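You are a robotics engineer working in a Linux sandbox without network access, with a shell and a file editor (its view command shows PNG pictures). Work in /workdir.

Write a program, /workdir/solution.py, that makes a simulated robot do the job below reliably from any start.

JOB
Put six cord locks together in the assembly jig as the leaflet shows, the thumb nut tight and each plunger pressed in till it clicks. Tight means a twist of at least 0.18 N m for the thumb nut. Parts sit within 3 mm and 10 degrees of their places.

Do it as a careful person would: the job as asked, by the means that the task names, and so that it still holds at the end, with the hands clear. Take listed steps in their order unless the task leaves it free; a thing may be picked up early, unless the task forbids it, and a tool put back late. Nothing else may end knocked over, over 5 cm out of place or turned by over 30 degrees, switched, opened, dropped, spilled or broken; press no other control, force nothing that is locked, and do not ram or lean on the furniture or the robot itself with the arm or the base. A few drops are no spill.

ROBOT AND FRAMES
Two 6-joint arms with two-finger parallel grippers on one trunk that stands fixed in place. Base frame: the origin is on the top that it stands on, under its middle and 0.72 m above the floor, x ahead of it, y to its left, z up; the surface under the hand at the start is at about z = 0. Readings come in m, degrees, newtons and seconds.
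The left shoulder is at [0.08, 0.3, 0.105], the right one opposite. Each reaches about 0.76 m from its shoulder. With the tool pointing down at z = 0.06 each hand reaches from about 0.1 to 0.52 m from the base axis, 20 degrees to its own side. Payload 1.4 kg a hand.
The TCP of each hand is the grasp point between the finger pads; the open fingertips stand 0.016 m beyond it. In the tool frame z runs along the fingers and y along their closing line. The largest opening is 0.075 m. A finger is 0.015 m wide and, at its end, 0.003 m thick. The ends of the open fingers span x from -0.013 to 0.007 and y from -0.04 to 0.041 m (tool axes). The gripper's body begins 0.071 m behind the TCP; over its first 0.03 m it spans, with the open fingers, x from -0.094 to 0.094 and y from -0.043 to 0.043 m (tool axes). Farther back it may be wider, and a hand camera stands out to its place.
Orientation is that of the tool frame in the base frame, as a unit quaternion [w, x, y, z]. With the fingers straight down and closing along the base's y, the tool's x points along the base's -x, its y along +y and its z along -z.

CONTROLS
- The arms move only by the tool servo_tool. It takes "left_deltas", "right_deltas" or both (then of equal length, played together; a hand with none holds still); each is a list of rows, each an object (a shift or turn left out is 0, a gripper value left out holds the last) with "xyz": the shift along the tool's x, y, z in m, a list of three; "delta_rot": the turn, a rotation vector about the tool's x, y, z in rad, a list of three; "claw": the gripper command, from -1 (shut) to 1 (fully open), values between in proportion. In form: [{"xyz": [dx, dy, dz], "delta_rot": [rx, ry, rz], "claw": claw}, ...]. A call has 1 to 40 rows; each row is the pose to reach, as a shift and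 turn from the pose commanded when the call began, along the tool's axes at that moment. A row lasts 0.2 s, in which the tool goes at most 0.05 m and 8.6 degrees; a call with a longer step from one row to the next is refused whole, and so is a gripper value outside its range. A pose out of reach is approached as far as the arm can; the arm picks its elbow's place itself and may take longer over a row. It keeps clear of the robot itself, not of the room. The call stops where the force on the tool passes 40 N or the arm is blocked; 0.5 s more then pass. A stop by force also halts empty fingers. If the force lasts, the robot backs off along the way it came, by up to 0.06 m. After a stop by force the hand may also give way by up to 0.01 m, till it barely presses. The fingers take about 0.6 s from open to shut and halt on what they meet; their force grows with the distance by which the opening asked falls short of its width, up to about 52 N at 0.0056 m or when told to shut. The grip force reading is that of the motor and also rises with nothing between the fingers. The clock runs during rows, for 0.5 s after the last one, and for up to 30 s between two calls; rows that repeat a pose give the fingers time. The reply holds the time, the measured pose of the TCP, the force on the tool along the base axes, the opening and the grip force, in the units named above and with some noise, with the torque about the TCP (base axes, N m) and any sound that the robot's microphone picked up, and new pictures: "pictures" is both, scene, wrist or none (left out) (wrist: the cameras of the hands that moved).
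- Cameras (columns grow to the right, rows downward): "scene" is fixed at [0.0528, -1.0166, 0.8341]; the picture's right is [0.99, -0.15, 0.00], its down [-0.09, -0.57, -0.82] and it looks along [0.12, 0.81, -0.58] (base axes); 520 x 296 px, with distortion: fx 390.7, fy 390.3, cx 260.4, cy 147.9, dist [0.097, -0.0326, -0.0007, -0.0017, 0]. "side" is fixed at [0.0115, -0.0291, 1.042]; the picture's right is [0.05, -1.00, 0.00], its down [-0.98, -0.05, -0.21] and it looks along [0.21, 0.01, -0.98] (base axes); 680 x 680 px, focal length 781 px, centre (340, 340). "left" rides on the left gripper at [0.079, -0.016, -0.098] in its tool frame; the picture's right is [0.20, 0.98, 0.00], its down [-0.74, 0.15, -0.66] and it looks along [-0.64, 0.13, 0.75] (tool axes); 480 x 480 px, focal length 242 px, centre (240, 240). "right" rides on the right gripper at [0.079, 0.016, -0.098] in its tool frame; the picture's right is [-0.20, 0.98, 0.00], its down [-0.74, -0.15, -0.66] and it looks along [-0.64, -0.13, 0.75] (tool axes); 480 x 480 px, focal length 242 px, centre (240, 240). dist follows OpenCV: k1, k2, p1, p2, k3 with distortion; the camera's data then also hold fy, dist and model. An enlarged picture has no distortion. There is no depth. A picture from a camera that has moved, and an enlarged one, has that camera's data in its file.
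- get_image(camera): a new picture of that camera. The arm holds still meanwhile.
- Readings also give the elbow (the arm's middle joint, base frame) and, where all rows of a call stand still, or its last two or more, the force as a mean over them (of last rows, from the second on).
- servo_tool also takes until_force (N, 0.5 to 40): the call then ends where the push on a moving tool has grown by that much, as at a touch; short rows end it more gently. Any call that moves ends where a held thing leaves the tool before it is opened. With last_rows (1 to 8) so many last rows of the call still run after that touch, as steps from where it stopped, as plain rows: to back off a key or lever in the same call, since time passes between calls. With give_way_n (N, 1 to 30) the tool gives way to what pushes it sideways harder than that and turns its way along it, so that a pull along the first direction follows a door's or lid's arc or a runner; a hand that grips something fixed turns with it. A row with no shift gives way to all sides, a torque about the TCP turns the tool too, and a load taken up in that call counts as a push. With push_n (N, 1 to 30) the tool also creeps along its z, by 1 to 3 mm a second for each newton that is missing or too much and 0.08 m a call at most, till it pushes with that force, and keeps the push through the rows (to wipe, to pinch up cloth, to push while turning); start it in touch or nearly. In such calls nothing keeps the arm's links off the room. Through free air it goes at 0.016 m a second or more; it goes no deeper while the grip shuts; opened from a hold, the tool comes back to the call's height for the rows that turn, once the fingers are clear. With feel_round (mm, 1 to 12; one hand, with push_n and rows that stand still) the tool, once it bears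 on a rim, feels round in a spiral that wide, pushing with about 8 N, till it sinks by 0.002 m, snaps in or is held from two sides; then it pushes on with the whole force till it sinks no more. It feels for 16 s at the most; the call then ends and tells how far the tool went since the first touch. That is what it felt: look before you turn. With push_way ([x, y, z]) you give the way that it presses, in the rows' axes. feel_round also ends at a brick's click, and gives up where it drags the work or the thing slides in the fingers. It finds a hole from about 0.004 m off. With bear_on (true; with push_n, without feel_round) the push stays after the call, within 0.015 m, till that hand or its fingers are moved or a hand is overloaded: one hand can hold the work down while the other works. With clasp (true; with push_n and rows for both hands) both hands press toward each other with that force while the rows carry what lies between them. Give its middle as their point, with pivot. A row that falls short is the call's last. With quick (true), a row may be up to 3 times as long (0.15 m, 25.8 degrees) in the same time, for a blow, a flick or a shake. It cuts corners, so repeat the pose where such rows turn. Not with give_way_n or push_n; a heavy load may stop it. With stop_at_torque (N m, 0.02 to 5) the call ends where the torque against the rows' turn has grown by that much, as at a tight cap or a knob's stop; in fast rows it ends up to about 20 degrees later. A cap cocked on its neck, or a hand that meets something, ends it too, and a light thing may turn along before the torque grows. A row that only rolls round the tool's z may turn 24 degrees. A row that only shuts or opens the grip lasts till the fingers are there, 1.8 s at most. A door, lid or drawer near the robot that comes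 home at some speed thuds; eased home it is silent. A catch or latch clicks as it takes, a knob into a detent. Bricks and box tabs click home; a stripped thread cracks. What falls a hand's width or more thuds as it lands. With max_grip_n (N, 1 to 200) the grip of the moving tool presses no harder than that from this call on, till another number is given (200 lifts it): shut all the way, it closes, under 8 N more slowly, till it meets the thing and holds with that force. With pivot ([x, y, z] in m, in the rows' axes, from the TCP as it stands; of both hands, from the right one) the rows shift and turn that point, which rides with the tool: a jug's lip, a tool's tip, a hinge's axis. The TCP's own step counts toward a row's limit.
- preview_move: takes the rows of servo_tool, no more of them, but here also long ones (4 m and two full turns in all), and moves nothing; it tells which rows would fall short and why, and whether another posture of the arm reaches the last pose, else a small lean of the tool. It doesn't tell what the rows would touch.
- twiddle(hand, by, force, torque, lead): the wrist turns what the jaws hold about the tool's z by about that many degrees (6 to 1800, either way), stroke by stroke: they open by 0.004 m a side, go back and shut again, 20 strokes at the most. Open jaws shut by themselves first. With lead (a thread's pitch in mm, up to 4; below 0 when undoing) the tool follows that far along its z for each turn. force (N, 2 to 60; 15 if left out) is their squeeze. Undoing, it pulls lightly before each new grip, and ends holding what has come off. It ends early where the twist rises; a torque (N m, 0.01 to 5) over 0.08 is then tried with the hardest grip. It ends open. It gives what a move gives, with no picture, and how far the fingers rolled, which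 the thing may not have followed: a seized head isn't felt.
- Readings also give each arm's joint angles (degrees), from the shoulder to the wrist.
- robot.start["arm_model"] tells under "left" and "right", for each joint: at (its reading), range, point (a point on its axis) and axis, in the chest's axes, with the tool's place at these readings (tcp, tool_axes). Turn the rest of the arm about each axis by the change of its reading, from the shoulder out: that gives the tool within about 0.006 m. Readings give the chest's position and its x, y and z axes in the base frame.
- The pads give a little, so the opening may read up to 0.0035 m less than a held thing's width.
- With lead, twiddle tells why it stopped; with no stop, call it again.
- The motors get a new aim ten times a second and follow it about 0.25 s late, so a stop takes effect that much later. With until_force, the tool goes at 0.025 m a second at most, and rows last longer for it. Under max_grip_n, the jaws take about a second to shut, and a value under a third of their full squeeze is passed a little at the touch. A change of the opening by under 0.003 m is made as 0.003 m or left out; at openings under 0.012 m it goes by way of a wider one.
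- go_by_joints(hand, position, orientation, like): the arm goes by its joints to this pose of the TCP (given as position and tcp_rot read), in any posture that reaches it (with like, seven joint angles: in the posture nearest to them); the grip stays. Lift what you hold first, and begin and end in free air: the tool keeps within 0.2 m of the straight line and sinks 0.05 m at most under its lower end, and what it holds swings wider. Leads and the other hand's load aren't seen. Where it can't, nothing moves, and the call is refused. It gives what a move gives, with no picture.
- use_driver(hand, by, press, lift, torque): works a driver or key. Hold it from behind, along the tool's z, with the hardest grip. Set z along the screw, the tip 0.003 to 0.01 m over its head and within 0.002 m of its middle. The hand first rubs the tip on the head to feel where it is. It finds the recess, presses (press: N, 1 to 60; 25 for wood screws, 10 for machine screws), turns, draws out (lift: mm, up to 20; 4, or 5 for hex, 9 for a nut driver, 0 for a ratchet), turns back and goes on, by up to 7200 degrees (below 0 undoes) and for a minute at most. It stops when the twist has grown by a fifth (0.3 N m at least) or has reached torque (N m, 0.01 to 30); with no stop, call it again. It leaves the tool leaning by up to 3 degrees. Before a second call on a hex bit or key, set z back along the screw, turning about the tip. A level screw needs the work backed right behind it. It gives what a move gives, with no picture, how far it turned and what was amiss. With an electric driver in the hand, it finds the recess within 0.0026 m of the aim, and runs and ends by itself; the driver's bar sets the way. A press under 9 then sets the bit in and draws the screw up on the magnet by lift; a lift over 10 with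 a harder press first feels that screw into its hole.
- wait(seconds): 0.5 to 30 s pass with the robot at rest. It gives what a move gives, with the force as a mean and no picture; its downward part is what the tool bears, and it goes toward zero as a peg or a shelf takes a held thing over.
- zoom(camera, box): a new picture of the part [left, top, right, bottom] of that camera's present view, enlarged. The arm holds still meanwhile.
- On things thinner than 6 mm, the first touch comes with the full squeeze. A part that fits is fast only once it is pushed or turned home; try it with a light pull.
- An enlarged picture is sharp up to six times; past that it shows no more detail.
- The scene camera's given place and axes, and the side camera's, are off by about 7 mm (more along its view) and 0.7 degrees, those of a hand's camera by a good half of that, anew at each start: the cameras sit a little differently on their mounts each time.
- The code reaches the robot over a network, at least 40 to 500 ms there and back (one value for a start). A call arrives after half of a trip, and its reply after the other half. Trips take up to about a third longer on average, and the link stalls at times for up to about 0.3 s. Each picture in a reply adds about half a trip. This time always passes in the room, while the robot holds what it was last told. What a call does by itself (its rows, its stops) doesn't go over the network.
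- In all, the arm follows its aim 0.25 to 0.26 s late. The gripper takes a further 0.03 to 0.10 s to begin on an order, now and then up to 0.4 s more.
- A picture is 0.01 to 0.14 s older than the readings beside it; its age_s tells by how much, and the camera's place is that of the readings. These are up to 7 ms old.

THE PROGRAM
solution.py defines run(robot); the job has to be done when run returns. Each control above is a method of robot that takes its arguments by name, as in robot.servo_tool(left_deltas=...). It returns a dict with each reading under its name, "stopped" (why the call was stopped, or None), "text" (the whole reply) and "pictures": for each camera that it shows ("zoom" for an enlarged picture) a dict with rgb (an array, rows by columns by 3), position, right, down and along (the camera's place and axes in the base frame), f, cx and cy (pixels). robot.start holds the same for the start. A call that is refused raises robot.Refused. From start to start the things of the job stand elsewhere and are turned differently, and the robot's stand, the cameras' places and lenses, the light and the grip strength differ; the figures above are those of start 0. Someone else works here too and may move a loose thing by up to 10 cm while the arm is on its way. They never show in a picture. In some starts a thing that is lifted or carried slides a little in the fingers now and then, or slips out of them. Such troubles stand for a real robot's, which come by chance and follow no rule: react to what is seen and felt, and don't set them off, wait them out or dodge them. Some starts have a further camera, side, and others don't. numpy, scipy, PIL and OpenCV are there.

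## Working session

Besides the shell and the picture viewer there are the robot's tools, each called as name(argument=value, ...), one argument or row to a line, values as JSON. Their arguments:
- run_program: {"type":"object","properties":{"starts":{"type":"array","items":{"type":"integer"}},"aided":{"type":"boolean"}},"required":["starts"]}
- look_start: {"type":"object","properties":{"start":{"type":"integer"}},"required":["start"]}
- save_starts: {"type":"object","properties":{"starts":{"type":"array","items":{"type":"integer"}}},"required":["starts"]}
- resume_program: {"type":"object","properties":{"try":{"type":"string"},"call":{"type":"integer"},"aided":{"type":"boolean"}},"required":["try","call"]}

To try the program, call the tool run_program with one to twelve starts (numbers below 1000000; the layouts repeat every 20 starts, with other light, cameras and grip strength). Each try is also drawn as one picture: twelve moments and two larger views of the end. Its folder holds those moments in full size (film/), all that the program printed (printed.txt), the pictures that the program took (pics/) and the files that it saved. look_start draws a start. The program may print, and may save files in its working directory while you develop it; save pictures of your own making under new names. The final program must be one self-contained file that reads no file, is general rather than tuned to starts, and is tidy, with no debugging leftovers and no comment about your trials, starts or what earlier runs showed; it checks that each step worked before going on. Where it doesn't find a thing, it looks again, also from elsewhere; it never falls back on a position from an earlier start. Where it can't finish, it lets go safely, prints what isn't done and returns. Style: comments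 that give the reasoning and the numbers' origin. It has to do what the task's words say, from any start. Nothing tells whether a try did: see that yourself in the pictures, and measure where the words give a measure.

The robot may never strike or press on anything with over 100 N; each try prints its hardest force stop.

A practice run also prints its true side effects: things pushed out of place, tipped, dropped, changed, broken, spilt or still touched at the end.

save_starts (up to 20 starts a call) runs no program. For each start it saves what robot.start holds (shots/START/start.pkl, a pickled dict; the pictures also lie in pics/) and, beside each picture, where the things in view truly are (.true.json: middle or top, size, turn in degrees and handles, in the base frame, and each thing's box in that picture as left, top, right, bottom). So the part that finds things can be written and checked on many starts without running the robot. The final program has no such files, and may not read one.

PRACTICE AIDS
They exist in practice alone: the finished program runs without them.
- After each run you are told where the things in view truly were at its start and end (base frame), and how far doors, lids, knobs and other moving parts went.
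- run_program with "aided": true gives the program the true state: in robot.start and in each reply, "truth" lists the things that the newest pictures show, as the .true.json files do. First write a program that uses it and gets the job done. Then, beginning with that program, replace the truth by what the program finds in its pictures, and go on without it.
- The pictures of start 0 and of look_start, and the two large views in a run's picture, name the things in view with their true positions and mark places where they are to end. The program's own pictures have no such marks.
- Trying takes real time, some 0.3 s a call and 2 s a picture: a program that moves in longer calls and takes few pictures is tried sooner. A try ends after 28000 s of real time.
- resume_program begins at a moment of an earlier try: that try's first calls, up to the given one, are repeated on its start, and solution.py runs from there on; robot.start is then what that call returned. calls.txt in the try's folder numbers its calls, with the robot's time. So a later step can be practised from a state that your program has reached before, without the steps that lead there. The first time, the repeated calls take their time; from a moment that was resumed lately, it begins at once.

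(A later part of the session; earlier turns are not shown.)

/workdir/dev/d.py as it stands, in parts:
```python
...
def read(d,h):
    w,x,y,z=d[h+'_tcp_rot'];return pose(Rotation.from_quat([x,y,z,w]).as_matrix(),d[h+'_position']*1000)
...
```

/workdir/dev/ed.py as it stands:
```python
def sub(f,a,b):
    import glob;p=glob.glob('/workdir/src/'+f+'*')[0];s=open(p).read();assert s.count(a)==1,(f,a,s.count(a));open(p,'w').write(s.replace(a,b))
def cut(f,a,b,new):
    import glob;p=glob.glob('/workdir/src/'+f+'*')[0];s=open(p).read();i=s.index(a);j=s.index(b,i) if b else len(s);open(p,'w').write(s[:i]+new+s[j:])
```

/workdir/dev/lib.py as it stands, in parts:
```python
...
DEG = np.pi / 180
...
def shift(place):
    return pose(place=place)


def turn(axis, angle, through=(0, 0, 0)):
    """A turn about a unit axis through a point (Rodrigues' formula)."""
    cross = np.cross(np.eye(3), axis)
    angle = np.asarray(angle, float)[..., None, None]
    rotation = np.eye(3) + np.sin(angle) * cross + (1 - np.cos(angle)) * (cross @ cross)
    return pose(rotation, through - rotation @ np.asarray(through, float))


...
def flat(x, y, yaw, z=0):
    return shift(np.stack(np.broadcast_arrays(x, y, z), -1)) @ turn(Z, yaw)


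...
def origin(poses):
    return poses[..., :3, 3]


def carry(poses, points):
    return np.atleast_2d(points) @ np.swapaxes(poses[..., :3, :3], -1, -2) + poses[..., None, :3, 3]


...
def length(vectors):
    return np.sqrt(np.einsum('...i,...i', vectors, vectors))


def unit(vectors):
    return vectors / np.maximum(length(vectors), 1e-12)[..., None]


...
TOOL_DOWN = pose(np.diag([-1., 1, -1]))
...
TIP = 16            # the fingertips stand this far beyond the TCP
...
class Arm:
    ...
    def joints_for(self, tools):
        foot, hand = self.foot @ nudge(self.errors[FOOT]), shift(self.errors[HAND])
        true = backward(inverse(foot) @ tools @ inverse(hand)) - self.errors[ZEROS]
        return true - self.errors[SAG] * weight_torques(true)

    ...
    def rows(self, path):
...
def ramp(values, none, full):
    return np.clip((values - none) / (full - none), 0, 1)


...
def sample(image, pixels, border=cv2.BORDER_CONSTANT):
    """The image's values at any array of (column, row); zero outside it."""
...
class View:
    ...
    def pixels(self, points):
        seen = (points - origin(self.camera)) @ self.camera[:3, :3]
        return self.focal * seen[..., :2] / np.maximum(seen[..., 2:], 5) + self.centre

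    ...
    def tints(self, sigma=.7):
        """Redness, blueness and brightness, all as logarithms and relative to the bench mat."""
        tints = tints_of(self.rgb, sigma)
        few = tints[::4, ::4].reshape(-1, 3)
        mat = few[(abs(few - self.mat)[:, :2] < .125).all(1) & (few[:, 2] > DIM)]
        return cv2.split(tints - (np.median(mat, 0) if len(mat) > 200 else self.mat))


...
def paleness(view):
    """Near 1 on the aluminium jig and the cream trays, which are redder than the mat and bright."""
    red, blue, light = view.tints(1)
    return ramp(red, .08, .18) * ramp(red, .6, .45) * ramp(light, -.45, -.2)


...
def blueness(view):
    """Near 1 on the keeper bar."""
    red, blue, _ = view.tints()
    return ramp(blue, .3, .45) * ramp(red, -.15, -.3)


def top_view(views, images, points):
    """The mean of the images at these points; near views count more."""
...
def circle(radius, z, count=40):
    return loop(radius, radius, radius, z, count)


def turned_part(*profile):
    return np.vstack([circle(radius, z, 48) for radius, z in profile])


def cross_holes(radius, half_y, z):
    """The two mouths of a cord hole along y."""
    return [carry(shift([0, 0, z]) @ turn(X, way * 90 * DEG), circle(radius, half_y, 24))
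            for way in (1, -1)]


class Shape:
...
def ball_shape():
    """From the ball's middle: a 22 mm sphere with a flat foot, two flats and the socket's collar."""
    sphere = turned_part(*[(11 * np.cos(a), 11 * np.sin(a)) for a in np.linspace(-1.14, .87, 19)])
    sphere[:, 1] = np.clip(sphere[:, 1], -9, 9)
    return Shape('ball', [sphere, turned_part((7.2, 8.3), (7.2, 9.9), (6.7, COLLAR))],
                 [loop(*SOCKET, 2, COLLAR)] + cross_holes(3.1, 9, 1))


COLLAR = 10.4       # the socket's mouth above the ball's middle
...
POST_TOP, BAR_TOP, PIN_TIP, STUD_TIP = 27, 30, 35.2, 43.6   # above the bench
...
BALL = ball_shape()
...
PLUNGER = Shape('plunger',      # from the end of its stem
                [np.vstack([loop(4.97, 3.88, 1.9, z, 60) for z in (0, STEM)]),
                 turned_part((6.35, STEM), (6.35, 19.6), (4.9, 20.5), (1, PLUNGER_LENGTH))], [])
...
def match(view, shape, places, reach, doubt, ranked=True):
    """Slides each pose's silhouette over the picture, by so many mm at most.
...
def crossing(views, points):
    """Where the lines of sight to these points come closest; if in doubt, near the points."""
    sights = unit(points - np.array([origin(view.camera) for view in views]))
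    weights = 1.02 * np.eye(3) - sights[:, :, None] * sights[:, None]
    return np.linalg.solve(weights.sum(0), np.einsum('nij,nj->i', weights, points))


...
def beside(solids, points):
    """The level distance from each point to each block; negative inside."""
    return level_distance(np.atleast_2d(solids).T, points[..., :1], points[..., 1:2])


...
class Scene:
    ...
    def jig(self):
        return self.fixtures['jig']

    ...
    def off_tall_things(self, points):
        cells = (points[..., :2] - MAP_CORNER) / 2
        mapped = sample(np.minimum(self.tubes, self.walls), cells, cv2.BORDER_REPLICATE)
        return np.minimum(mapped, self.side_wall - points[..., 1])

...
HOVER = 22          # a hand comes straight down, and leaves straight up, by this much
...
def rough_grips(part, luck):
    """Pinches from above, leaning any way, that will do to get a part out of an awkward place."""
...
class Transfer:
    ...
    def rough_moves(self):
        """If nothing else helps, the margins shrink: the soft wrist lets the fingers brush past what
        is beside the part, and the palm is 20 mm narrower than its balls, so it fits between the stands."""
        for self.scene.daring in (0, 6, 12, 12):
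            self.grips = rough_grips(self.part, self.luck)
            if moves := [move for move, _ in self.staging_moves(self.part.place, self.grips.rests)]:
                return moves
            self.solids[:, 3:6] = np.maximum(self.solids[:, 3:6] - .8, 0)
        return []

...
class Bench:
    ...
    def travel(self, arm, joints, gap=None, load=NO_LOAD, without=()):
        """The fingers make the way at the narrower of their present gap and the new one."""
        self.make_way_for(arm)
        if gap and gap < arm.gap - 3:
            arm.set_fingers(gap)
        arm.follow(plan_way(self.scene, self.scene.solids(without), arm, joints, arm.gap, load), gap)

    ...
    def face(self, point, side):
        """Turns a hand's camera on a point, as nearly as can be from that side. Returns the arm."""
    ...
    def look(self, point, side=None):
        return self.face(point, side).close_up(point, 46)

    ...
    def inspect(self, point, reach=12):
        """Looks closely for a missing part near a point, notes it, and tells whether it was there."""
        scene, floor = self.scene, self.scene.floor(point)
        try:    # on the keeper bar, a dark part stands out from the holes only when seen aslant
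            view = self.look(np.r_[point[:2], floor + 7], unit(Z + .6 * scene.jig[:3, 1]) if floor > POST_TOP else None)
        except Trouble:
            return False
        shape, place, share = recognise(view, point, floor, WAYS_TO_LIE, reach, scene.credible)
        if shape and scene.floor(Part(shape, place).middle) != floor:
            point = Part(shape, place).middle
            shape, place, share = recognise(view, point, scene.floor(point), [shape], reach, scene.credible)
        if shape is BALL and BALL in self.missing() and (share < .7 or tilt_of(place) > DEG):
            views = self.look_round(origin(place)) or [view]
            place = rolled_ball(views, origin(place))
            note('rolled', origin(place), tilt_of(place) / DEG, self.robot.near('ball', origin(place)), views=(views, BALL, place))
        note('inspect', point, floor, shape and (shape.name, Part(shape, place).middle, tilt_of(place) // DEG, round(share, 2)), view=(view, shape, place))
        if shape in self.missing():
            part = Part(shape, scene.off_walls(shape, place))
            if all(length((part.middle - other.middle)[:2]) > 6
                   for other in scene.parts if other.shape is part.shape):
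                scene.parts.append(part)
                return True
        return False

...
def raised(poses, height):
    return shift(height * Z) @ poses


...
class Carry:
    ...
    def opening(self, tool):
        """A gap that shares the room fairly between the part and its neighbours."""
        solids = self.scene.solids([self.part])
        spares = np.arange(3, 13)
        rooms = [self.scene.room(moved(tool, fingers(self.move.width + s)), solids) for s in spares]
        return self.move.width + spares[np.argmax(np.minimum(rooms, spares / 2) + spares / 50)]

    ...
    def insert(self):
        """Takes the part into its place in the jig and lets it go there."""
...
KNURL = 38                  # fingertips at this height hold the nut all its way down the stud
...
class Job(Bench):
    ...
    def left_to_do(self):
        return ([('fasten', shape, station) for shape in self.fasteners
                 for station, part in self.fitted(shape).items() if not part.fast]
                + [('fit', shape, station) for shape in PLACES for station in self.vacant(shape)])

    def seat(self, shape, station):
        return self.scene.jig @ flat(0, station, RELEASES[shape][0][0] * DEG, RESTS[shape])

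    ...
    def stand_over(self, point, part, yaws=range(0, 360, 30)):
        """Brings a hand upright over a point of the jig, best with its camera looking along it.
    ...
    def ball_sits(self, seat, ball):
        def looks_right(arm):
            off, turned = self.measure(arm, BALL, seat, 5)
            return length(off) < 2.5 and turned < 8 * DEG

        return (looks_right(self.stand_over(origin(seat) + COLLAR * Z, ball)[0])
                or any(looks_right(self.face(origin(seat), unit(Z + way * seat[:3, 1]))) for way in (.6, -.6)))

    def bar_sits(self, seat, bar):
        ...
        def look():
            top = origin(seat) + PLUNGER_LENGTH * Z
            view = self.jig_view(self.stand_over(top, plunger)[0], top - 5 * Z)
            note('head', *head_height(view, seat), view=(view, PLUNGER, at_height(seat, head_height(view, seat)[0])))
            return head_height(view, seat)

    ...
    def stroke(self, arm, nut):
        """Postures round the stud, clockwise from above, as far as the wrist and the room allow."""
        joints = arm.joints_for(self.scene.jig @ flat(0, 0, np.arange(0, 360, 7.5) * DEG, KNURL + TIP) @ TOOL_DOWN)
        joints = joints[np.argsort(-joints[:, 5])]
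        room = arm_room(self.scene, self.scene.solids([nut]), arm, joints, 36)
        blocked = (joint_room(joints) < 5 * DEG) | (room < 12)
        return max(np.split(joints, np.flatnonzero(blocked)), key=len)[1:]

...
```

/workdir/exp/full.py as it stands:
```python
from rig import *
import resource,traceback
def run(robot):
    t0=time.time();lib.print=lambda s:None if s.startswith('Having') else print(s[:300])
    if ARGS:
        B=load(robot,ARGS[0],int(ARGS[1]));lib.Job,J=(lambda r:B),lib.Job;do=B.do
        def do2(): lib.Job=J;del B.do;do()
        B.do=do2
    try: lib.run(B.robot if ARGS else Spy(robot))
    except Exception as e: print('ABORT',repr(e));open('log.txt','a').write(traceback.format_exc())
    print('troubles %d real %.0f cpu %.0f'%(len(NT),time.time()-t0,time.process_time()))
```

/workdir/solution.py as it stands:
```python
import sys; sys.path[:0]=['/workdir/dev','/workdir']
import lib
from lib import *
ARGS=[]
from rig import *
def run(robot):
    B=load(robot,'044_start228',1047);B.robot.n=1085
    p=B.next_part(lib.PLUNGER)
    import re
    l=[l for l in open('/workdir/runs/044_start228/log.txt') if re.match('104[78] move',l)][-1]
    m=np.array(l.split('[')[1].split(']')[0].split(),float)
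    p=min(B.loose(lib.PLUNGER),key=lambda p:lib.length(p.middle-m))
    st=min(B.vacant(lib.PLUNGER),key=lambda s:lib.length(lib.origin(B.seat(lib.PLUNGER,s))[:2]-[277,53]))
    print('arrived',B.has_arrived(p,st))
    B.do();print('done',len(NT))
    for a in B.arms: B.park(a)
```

```bash
cd /workdir && grep -E "head|pinch|TROUB| at " runs/046_start228/log.txt; cat build.py src/a_head.py src/b_geometry.py src/c_body.py; python3 build.py; awk 'length>110' solution.py | wc -l; awk 'length>120' solution.py | wc -l; wc solution.py
```

```text
1088 head 21.25 0.26
1091 pinch 11.00 [ 0.45 -0.12  0.75]
1096 pinch 11.20 [ 0.46 -0.52 -0.47]
1101 head 23.50 0.87
1117 head 22.00 0.84
1189 at [ 0.04 -0.89 -1.23] 0.20
1194 head 24.00 0.89
1211 head 22.00 0.85
"""build.py [experiment.py]: src/*.py -> dev/lib.py and solution.py; '-' builds the lib only. note(...) lines are dev only."""
import glob,sys,re
text='\n\n'.join(open(f).read().rstrip('\n')+'\n' for f in sorted(glob.glob('/workdir/src/*.py')))
open('/workdir/dev/lib.py','w').write(text+'\nfrom rig import note\n')
if sys.argv[1:]==[]: open('/workdir/solution.py','w').write(re.sub(r'(?m)^ *note\(.*\n','',text))
elif sys.argv[1]!='-':
    open('/workdir/solution.py','w').write("import sys; sys.path[:0]=['/workdir/dev','/workdir']\nimport lib\nfrom lib import *\nARGS=%r\n"%sys.argv[2:]+open(sys.argv[1]).read())
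"""Puts six ball cord locks together in the assembly jig, in the order of the leaflet:
balls, keeper bar, thumb nut, springs, plungers.

Lengths are in mm and angles in rad; metres appear only in calls to the robot. A pose is a
4 x 4 matrix, and most functions take whole stacks of them. The bench top is z = 0.
"""
import itertools
import re
from collections import namedtuple
from contextlib import suppress
from functools import cache

import cv2
import numpy as np
from scipy.ndimage import gaussian_filter1d
from scipy.spatial.transform import Rotation

DEG = np.pi / 180
X, Y, Z = np.eye(3)
# ---------------------------------------------------------------------------------------------
# Geometry
# ---------------------------------------------------------------------------------------------

def pose(rotation=np.eye(3), place=(0, 0, 0)):
    place = np.asarray(place, float)
    result = np.zeros(np.broadcast_shapes(rotation.shape[:-2], place.shape[:-1]) + (4, 4))
    result[..., :3, :3], result[..., :3, 3], result[..., 3, 3] = rotation, place, 1
    return result


def shift(place):
    return pose(place=place)


def turn(axis, angle, through=(0, 0, 0)):
    """A turn about a unit axis through a point (Rodrigues' formula)."""
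    cross = np.cross(np.eye(3), axis)
    angle = np.asarray(angle, float)[..., None, None]
    rotation = np.eye(3) + np.sin(angle) * cross + (1 - np.cos(angle)) * (cross @ cross)
    return pose(rotation, through - rotation @ np.asarray(through, float))


def nudge(six):
    """The pose given by a rotation vector and a shift."""
    return pose(Rotation.from_rotvec(six[..., :3]).as_matrix(), six[..., 3:])


def flat(x, y, yaw, z=0):
    return shift(np.stack(np.broadcast_arrays(x, y, z), -1)) @ turn(Z, yaw)


def inverse(poses):
    back = np.swapaxes(poses[..., :3, :3], -1, -2)
    return pose(back, -(back @ poses[..., :3, 3:])[..., 0])


def origin(poses):
    return poses[..., :3, 3]


def carry(poses, points):
    return np.atleast_2d(points) @ np.swapaxes(poses[..., :3, :3], -1, -2) + poses[..., None, :3, 3]


def rotation_vector(poses):
    return Rotation.from_matrix(poses[..., :3, :3]).as_rotvec()


def yaw_of(poses):
    return np.arctan2(poses[..., 1, 0], poses[..., 0, 0])


def tilt_of(poses):
    return np.arccos(np.clip(poses[..., 2, 2], -1, 1))


def length(vectors):
    return np.sqrt(np.einsum('...i,...i', vectors, vectors))


def unit(vectors):
    return vectors / np.maximum(length(vectors), 1e-12)[..., None]


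def grid(*axes):
    """All combinations of the values, one flat array for each axis."""
    return [a.ravel() for a in np.meshgrid(*axes, indexing='ij')]


def between(first, last, count):
    """So many even steps of a straight move; the first pose is left out."""
    share = np.arange(1, count + 1)[:, None] / count
    change = inverse(first) @ last
    return first @ nudge(share * np.r_[rotation_vector(change), origin(change)])


# The arm with all joints at zero, seen from its foot (from robot.start["arm_model"]): yaw, three
# pitch joints, the wrist's side swing and the roll. The limits lie 2 degrees inside the ranges,
# but the shoulder leans back only half way: nothing looks behind the robot.
SIDE = {'left': 1, 'right': -1}
JOINT_AXES = np.array([Z, Y, Y, Y, X, Z])
JOINT_POINTS = np.array([[0, 0, 0], [20, 0, 105], [20, 0, 369],
                         [265, 0, 429], [265, 0, 355], [265, 0, 355.]])
TOOL_DOWN = pose(np.diag([-1., 1, -1]))
TOOL_AT_ZERO = shift([221, 0, 188.75]) @ TOOL_DOWN
LOWEST = np.array([-148, -44, -88, -178, -88, -118]) * DEG
HIGHEST = np.array([148, 118, 85, -2, 88, 118]) * DEG


def link_poses(joints):
    """How each of the six links has moved from its place at zero."""
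    turns = [turn(axis, joints[..., k], JOINT_POINTS[k]) for k, axis in enumerate(JOINT_AXES)]
    return list(itertools.accumulate(turns, np.matmul))


def forward(joints):
    return link_poses(joints)[-1] @ TOOL_AT_ZERO


def backward(tools):
    """Joint angles (elbow up) for tool poses seen from the arm's foot; NaN where out of reach."""
    wrist = carry(tools @ inverse(TOOL_AT_ZERO), JOINT_POINTS[4])[..., 0, :]
    yaw = np.arctan2(wrist[..., 1], wrist[..., 0])
    rest = turn(Z, -yaw) @ tools @ TOOL_DOWN
    pitch = np.arctan2(rest[..., 0, 2], rest[..., 2, 2])
    swing = -np.arcsin(np.clip(rest[..., 1, 2], -1, 1))
    roll = np.arctan2(rest[..., 1, 0], rest[..., 1, 1])
    upper, fore, drop = np.diff(JOINT_POINTS[1:5], axis=0)
    out = length(wrist[..., :2]) - JOINT_POINTS[1, 0] - drop[2] * np.sin(pitch)
    up = wrist[..., 2] - JOINT_POINTS[1, 2] - drop[2] * np.cos(pitch)
    a, b = length(upper), length(fore)
    cosine = (out ** 2 + up ** 2 - a * a - b * b) / (2 * a * b)
    bend = np.arccos(np.where(abs(cosine) <= 1, cosine, np.nan))
    shoulder = np.arctan2(out, up) - np.arctan2(b * np.sin(bend), a + b * np.cos(bend))
    elbow = bend - np.arctan2(fore[0], fore[2])
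    return np.stack([yaw, shoulder, elbow, pitch - shoulder - elbow, swing, roll], -1)


def joint_room(joints):
    """How far the nearest joint is from its limit, or the elbow from straight (at -76 degrees).
    A wall can stand 195 mm beside an arm, so its bulky elbow leans out by 110 mm at most."""
    room = np.minimum(joints - LOWEST, HIGHEST - joints).min(-1)
    lean = (264 * np.sin(-joints[..., 1]) - 20) * abs(np.sin(joints[..., 0]))
    return np.nan_to_num(np.min([room, (joints[..., 2] + 76 * DEG) / 5, (110 - lean) / 264], 0), nan=-1)
# ---------------------------------------------------------------------------------------------
# The robot's shape, as balls (x, y, z, radius) that were laid over enlarged pictures of it
# ---------------------------------------------------------------------------------------------

TIP = 16            # the fingertips stand this far beyond the TCP
TIP_HALF = 6.5      # half the width of a finger's end
WIDEST = 75


def beads(first, last, radius):
    """A row of overlapping balls."""
    count = int(length(np.subtract(last, first)) / max(1.3 * radius, 2.5)) + 2
    return np.c_[np.linspace(first, last, count), np.full(count, radius)]


def moved(poses, balls):
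    centres = carry(poses, balls[:, :3])
    return np.concatenate([centres, np.broadcast_to(balls[:, 3:], centres.shape[:-1] + (1,))], -1)


def separation(some, others):
    """The narrowest gap between two sets of balls."""
    apart = length(some[..., :, None, :3] - others[..., None, :, :3])
    return (apart - some[..., :, None, 3] - others[..., None, :, 3]).min((-1, -2))


def finger_shape():
    """A wedge: straight on the camera's side, slanting at 43 degrees to a heel on the other."""
    rows = []
    for back in (1.4, 3.5, 6, 9, 12, 16, 20, 25, 31, 38, 47, 56, 66):
        radius = np.interp(back, [0, 23, 66], [1.4, 3.3, 13])
        heel = -TIP_HALF - back * np.tan(43 * DEG) + 1.37 * radius
        rows.append(beads([TIP_HALF - radius, radius, TIP - back], [heel, radius, TIP - back],
                          radius))
    return np.vstack(rows + [beads([-95, 6, -54], [-95, 18, -54], 6)])


FINGER = finger_shape()
UPPER_ARM = np.vstack([beads([0, 0, 0], [0, 0, 45], 48), beads([20, 0, 105], [20, 0, 369], 42)])
FOREARM = beads([45, 0, 415], [265, 0, 429], 40)
WRIST = beads([265, 0, 355], [312, 0, 355], 40)


def fingers(gap):
    one = FINGER + [0, gap / 2, 0, 0]
    return np.vstack([one, one * [1, -1, 1, 1]])


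def palm():
    slides = [beads([x, -32, -70], [x, 32, -70], 21) for x in (-80, -56, -32, -8)]
    return np.vstack(slides + [beads([-44, 0, -105], [-44, 0, -166], 35)])


def camera_stalk(side):
    return np.vstack([beads([-10, 0, -115], [70, -15 * side, -112], 9), [88, -17 * side, -108, 21]])
15
1
  2370  14606 119773 solution.py
```

```bash
cd /workdir && awk 'length>110 {print FNR": "$0}' solution.py; cat > dev/unused.py <<'E'
import ast,collections,re
src=open('/workdir/solution.py').read();T=ast.parse(src)
loads=collections.Counter()
for n in ast.walk(T):
    if isinstance(n,ast.Name) and isinstance(n.ctx,ast.Load): loads[n.id]+=1
    if isinstance(n,ast.Attribute) and isinstance(n.ctx,ast.Load): loads[n.attr]+=1
for n in ast.walk(T):
    if isinstance(n,(ast.FunctionDef,ast.ClassDef)) and not loads[n.name] and not n.name.startswith('__'): print('unused def',n.name)
    if isinstance(n,ast.Attribute) and isinstance(n.ctx,ast.Store) and not loads[n.attr]: print('unused attr',n.attr)
    if isinstance(n,ast.alias) and not loads[n.asname or n.name]: print('unused import',n.name)
    if isinstance(n,ast.FunctionDef):
        L={m.id for m in ast.walk(n) if isinstance(m,ast.Name) and isinstance(m.ctx,ast.Load)}
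        S={m.id for m in ast.walk(n) if isinstance(m,ast.Name) and isinstance(m.ctx,ast.Store)}|{a.arg for a in n.args.args}
        if S-L-{'_','self'}: print('unused local',n.name,S-L-{'_','self'})
for st in T.body:
    if isinstance(st,ast.Assign):
        for m in ast.walk(st):
            if isinstance(m,ast.Name) and isinstance(m.ctx,ast.Store) and not loads[m.id]: print('unused global',m.id)
E
python3 dev/unused.py
```

```text
675:         slope = gaussian_filter1d(top_view(self.views, map(greenness, self.views), points).mean(1), 1, order=1)
745:         _, per_side = np.unique(np.c_[rows[:, 0], np.trunc(rows[:, 1:3] / halves) + 1], axis=0, return_counts=True)
876: GLOBE = Shape('ball, roughly', [turned_part(*[(10.4 * np.cos(a), 10.4 * np.sin(a)) for a in np.linspace(-1.5, 1.5, 19)])], [])
1111:         fits = [match(view, BALL, shift(crossing(views, middles)) @ turns, 4, 1, ranked=False) for view in views]
1120:     rings = np.c_[x, y, 0 * x][:, None] + np.array([circle(radius, 2) for radius in (3.15, 1.2, 3.9)])[:, None]
1134:     inside, outside = (sample(blueness(view), view.pixels(carry(places, circle(radius, 19.6)))) for radius in (5.7, 7))
1240:                        or part.shape is BALL and shape is PLUNGER and length((behind - part.middle)[:, :2]).max() < 9
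1483:                   *[(level @ turn(X, lean * DEG), range(-30, 31, 15), [0, -4, 4], depth, abs(lean) / 8 + 3 - depth)
1621:         return min(beside(self.solids, self.part.middle).min(), self.scene.off_tall_things(self.part.middle) - 30) > 25
1752:             view = self.look(np.r_[point[:2], floor + 7], unit(Z + .6 * scene.jig[:3, 1]) if floor > POST_TOP else None)
1898:         self.bench.travel(arm, arm.joints_for(raised(part.place @ grip, HOVER)), self.opening(part.place @ grip))
2231:                 or any(looks_right(self.face(origin(seat), unit(Z + way * seat[:3, 1]))) for way in (.6, -.6)))
2288:         joints = arm.joints_for(self.scene.jig @ flat(0, 0, np.arange(0, 360, 7.5) * DEG, KNURL + TIP) @ TOOL_DOWN)
2296:         arm = max(self.arms, key=lambda arm: len(self.stroke(arm, nut)) - length(origin(arm.tool) - nut.middle) / 50)
2366:         left = [f'{verb} the {shape.name} {station} mm along the jig' for verb, shape, station in job.left_to_do()]
unused local paleness {'blue'}
unused def run
```

```bash
cd /workdir && python3 - <<'E'
import sys; sys.path.insert(0,'dev')
from ed import sub,cut
sub('f_',"""        slope = gaussian_filter1d(top_view(self.views, map(greenness, self.views), points).mean(1), 1, order=1)
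""","""        mat = top_view(self.views, map(greenness, self.views), points)
        slope = gaussian_filter1d(mat.mean(1), 1, order=1)
""")
sub('f_',"""        _, per_side = np.unique(np.c_[rows[:, 0], np.trunc(rows[:, 1:3] / halves) + 1], axis=0, return_counts=True)
""","""        sides = np.c_[rows[:, 0], np.trunc(rows[:, 1:3] / halves) + 1]
        _, per_side = np.unique(sides, axis=0, return_counts=True)
""")
sub('f_',"""    red, blue, light = view.tints(1)
    return ramp(red, .08""","""    red, _, light = view.tints(1)
    return ramp(red, .08""")
sub('g_',"""def cross_holes(""","""def sphere(radius, first, last):
    \"\"\"Between two latitudes.\"\"\"
    return turned_part(*[(radius * np.cos(a), radius * np.sin(a)) for a in np.linspace(first, last, 19)])


def cross_holes(""")
sub('g_',"""    sphere = turned_part(*[(11 * np.cos(a), 11 * np.sin(a)) for a in np.linspace(-1.14, .87, 19)])
    sphere[:, 1] = np.clip(sphere[:, 1], -9, 9)
    return Shape('ball', [sphere,""","""    body = sphere(11, -1.14, .87)
    body[:, 1] = np.clip(body[:, 1], -9, 9)
    return Shape('ball', [body,""")
sub('g_',"[turned_part(*[(10.4 * np.cos(a), 10.4 * np.sin(a)) for a in np.linspace(-1.5, 1.5, 19)])]","[sphere(10.4, -1.5, 1.5)]")
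sub('h_',"""        fits = [match(view, BALL, shift(crossing(views, middles)) @ turns, 4, 1, ranked=False) for view in views]
""","""        places = shift(crossing(views, middles)) @ turns
        fits = [match(view, BALL, places, 4, 1, ranked=False) for view in views]
""")
sub('h_',"""    rings = np.c_[x, y, 0 * x][:, None] + np.array([circle(radius, 2) for radius in (3.15, 1.2, 3.9)])[:, None]
""","""    rings = np.array([circle(radius, 2) for radius in (3.15, 1.2, 3.9)])
    rings = rings[:, None] + np.c_[x, y, 0 * x][:, None]
""")
sub('h_',"""    inside, outside = (sample(blueness(view), view.pixels(carry(places, circle(radius, 19.6)))) for radius in (5.7, 7))
""","""    inside, outside = (sample(blueness(view), view.pixels(carry(places, circle(radius, 19.6))))
                       for radius in (5.7, 7))
""")
sub('i_',"""                       or part.shape is BALL and shape is PLUNGER and length((behind - part.middle)[:, :2]).max() < 9
""","""                       or part.shape is BALL and shape is PLUNGER
                       and length((behind - part.middle)[:, :2]).max() < 9
""")
sub('j_',"""                  *[(level @ turn(X, lean * DEG), range(-30, 31, 15), [0, -4, 4], depth, abs(lean) / 8 + 3 - depth)
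""","""                  *[(level @ turn(X, lean * DEG), range(-30, 31, 15), [0, -4, 4], depth,
                     abs(lean) / 8 + 3 - depth)
""")
sub('j_',"""        return min(beside(self.solids, self.part.middle).min(), self.scene.off_tall_things(self.part.middle) - 30) > 25
""","""        middle = self.part.middle
        return beside(self.solids, middle).min() > 25 and self.scene.off_tall_things(middle) > 55
""")
sub('j_',"""        for self.scene.daring in (0, 6, 12, 12):
            self.grips = rough_grips(self.part, self.luck)
""","""        for daring in (0, 6, 12, 12):
            self.scene.daring, self.grips = daring, rough_grips(self.part, self.luck)
""")
sub('k_',"""        try:    # on the keeper bar, a dark part stands out from the holes only when seen aslant
            view = self.look(np.r_[point[:2], floor + 7], unit(Z + .6 * scene.jig[:3, 1]) if floor > POST_TOP else None)
""","""        # On the keeper bar, a dark part stands out from the holes only when seen aslant.
        side = unit(Z + .6 * scene.jig[:3, 1]) if floor > POST_TOP else None
        try:
            view = self.look(np.r_[point[:2], floor + 7], side)
""")
sub('l_',"""        self.bench.travel(arm, arm.joints_for(raised(part.place @ grip, HOVER)), self.opening(part.place @ grip))
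""","""        above = arm.joints_for(raised(part.place @ grip, HOVER))
        self.bench.travel(arm, above, self.opening(part.place @ grip))
""")
sub('m_',"""        return (looks_right(self.stand_over(origin(seat) + COLLAR * Z, ball)[0])
                or any(looks_right(self.face(origin(seat), unit(Z + way * seat[:3, 1]))) for way in (.6, -.6)))
""","""        sides = unit(Z + np.outer([.6, -.6], seat[:3, 1]))
        return (looks_right(self.stand_over(origin(seat) + COLLAR * Z, ball)[0])
                or any(looks_right(self.face(origin(seat), side)) for side in sides))
""")
sub('m_',"""        joints = arm.joints_for(self.scene.jig @ flat(0, 0, np.arange(0, 360, 7.5) * DEG, KNURL + TIP) @ TOOL_DOWN)
""","""        yaws = np.arange(0, 360, 7.5) * DEG
        joints = arm.joints_for(self.scene.jig @ flat(0, 0, yaws, KNURL + TIP) @ TOOL_DOWN)
""")
sub('m_',"""        arm = max(self.arms, key=lambda arm: len(self.stroke(arm, nut)) - length(origin(arm.tool) - nut.middle) / 50)
""","""        arm = max(self.arms,
                  key=lambda arm: len(self.stroke(arm, nut)) - length(origin(arm.tool) - nut.middle) / 50)
""")
sub('m_',"""        left = [f'{verb} the {shape.name} {station} mm along the jig' for verb, shape, station in job.left_to_do()]
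""","""        left = [f'{verb} the {shape.name} {station} mm along the jig'
                for verb, shape, station in job.left_to_do()]
""")
E
python3 build.py; awk 'length>110 {print FNR": "$0}' solution.py; python3 -c "import solution"; python3 build.py exp/full.py
```

```text
(no output)
```

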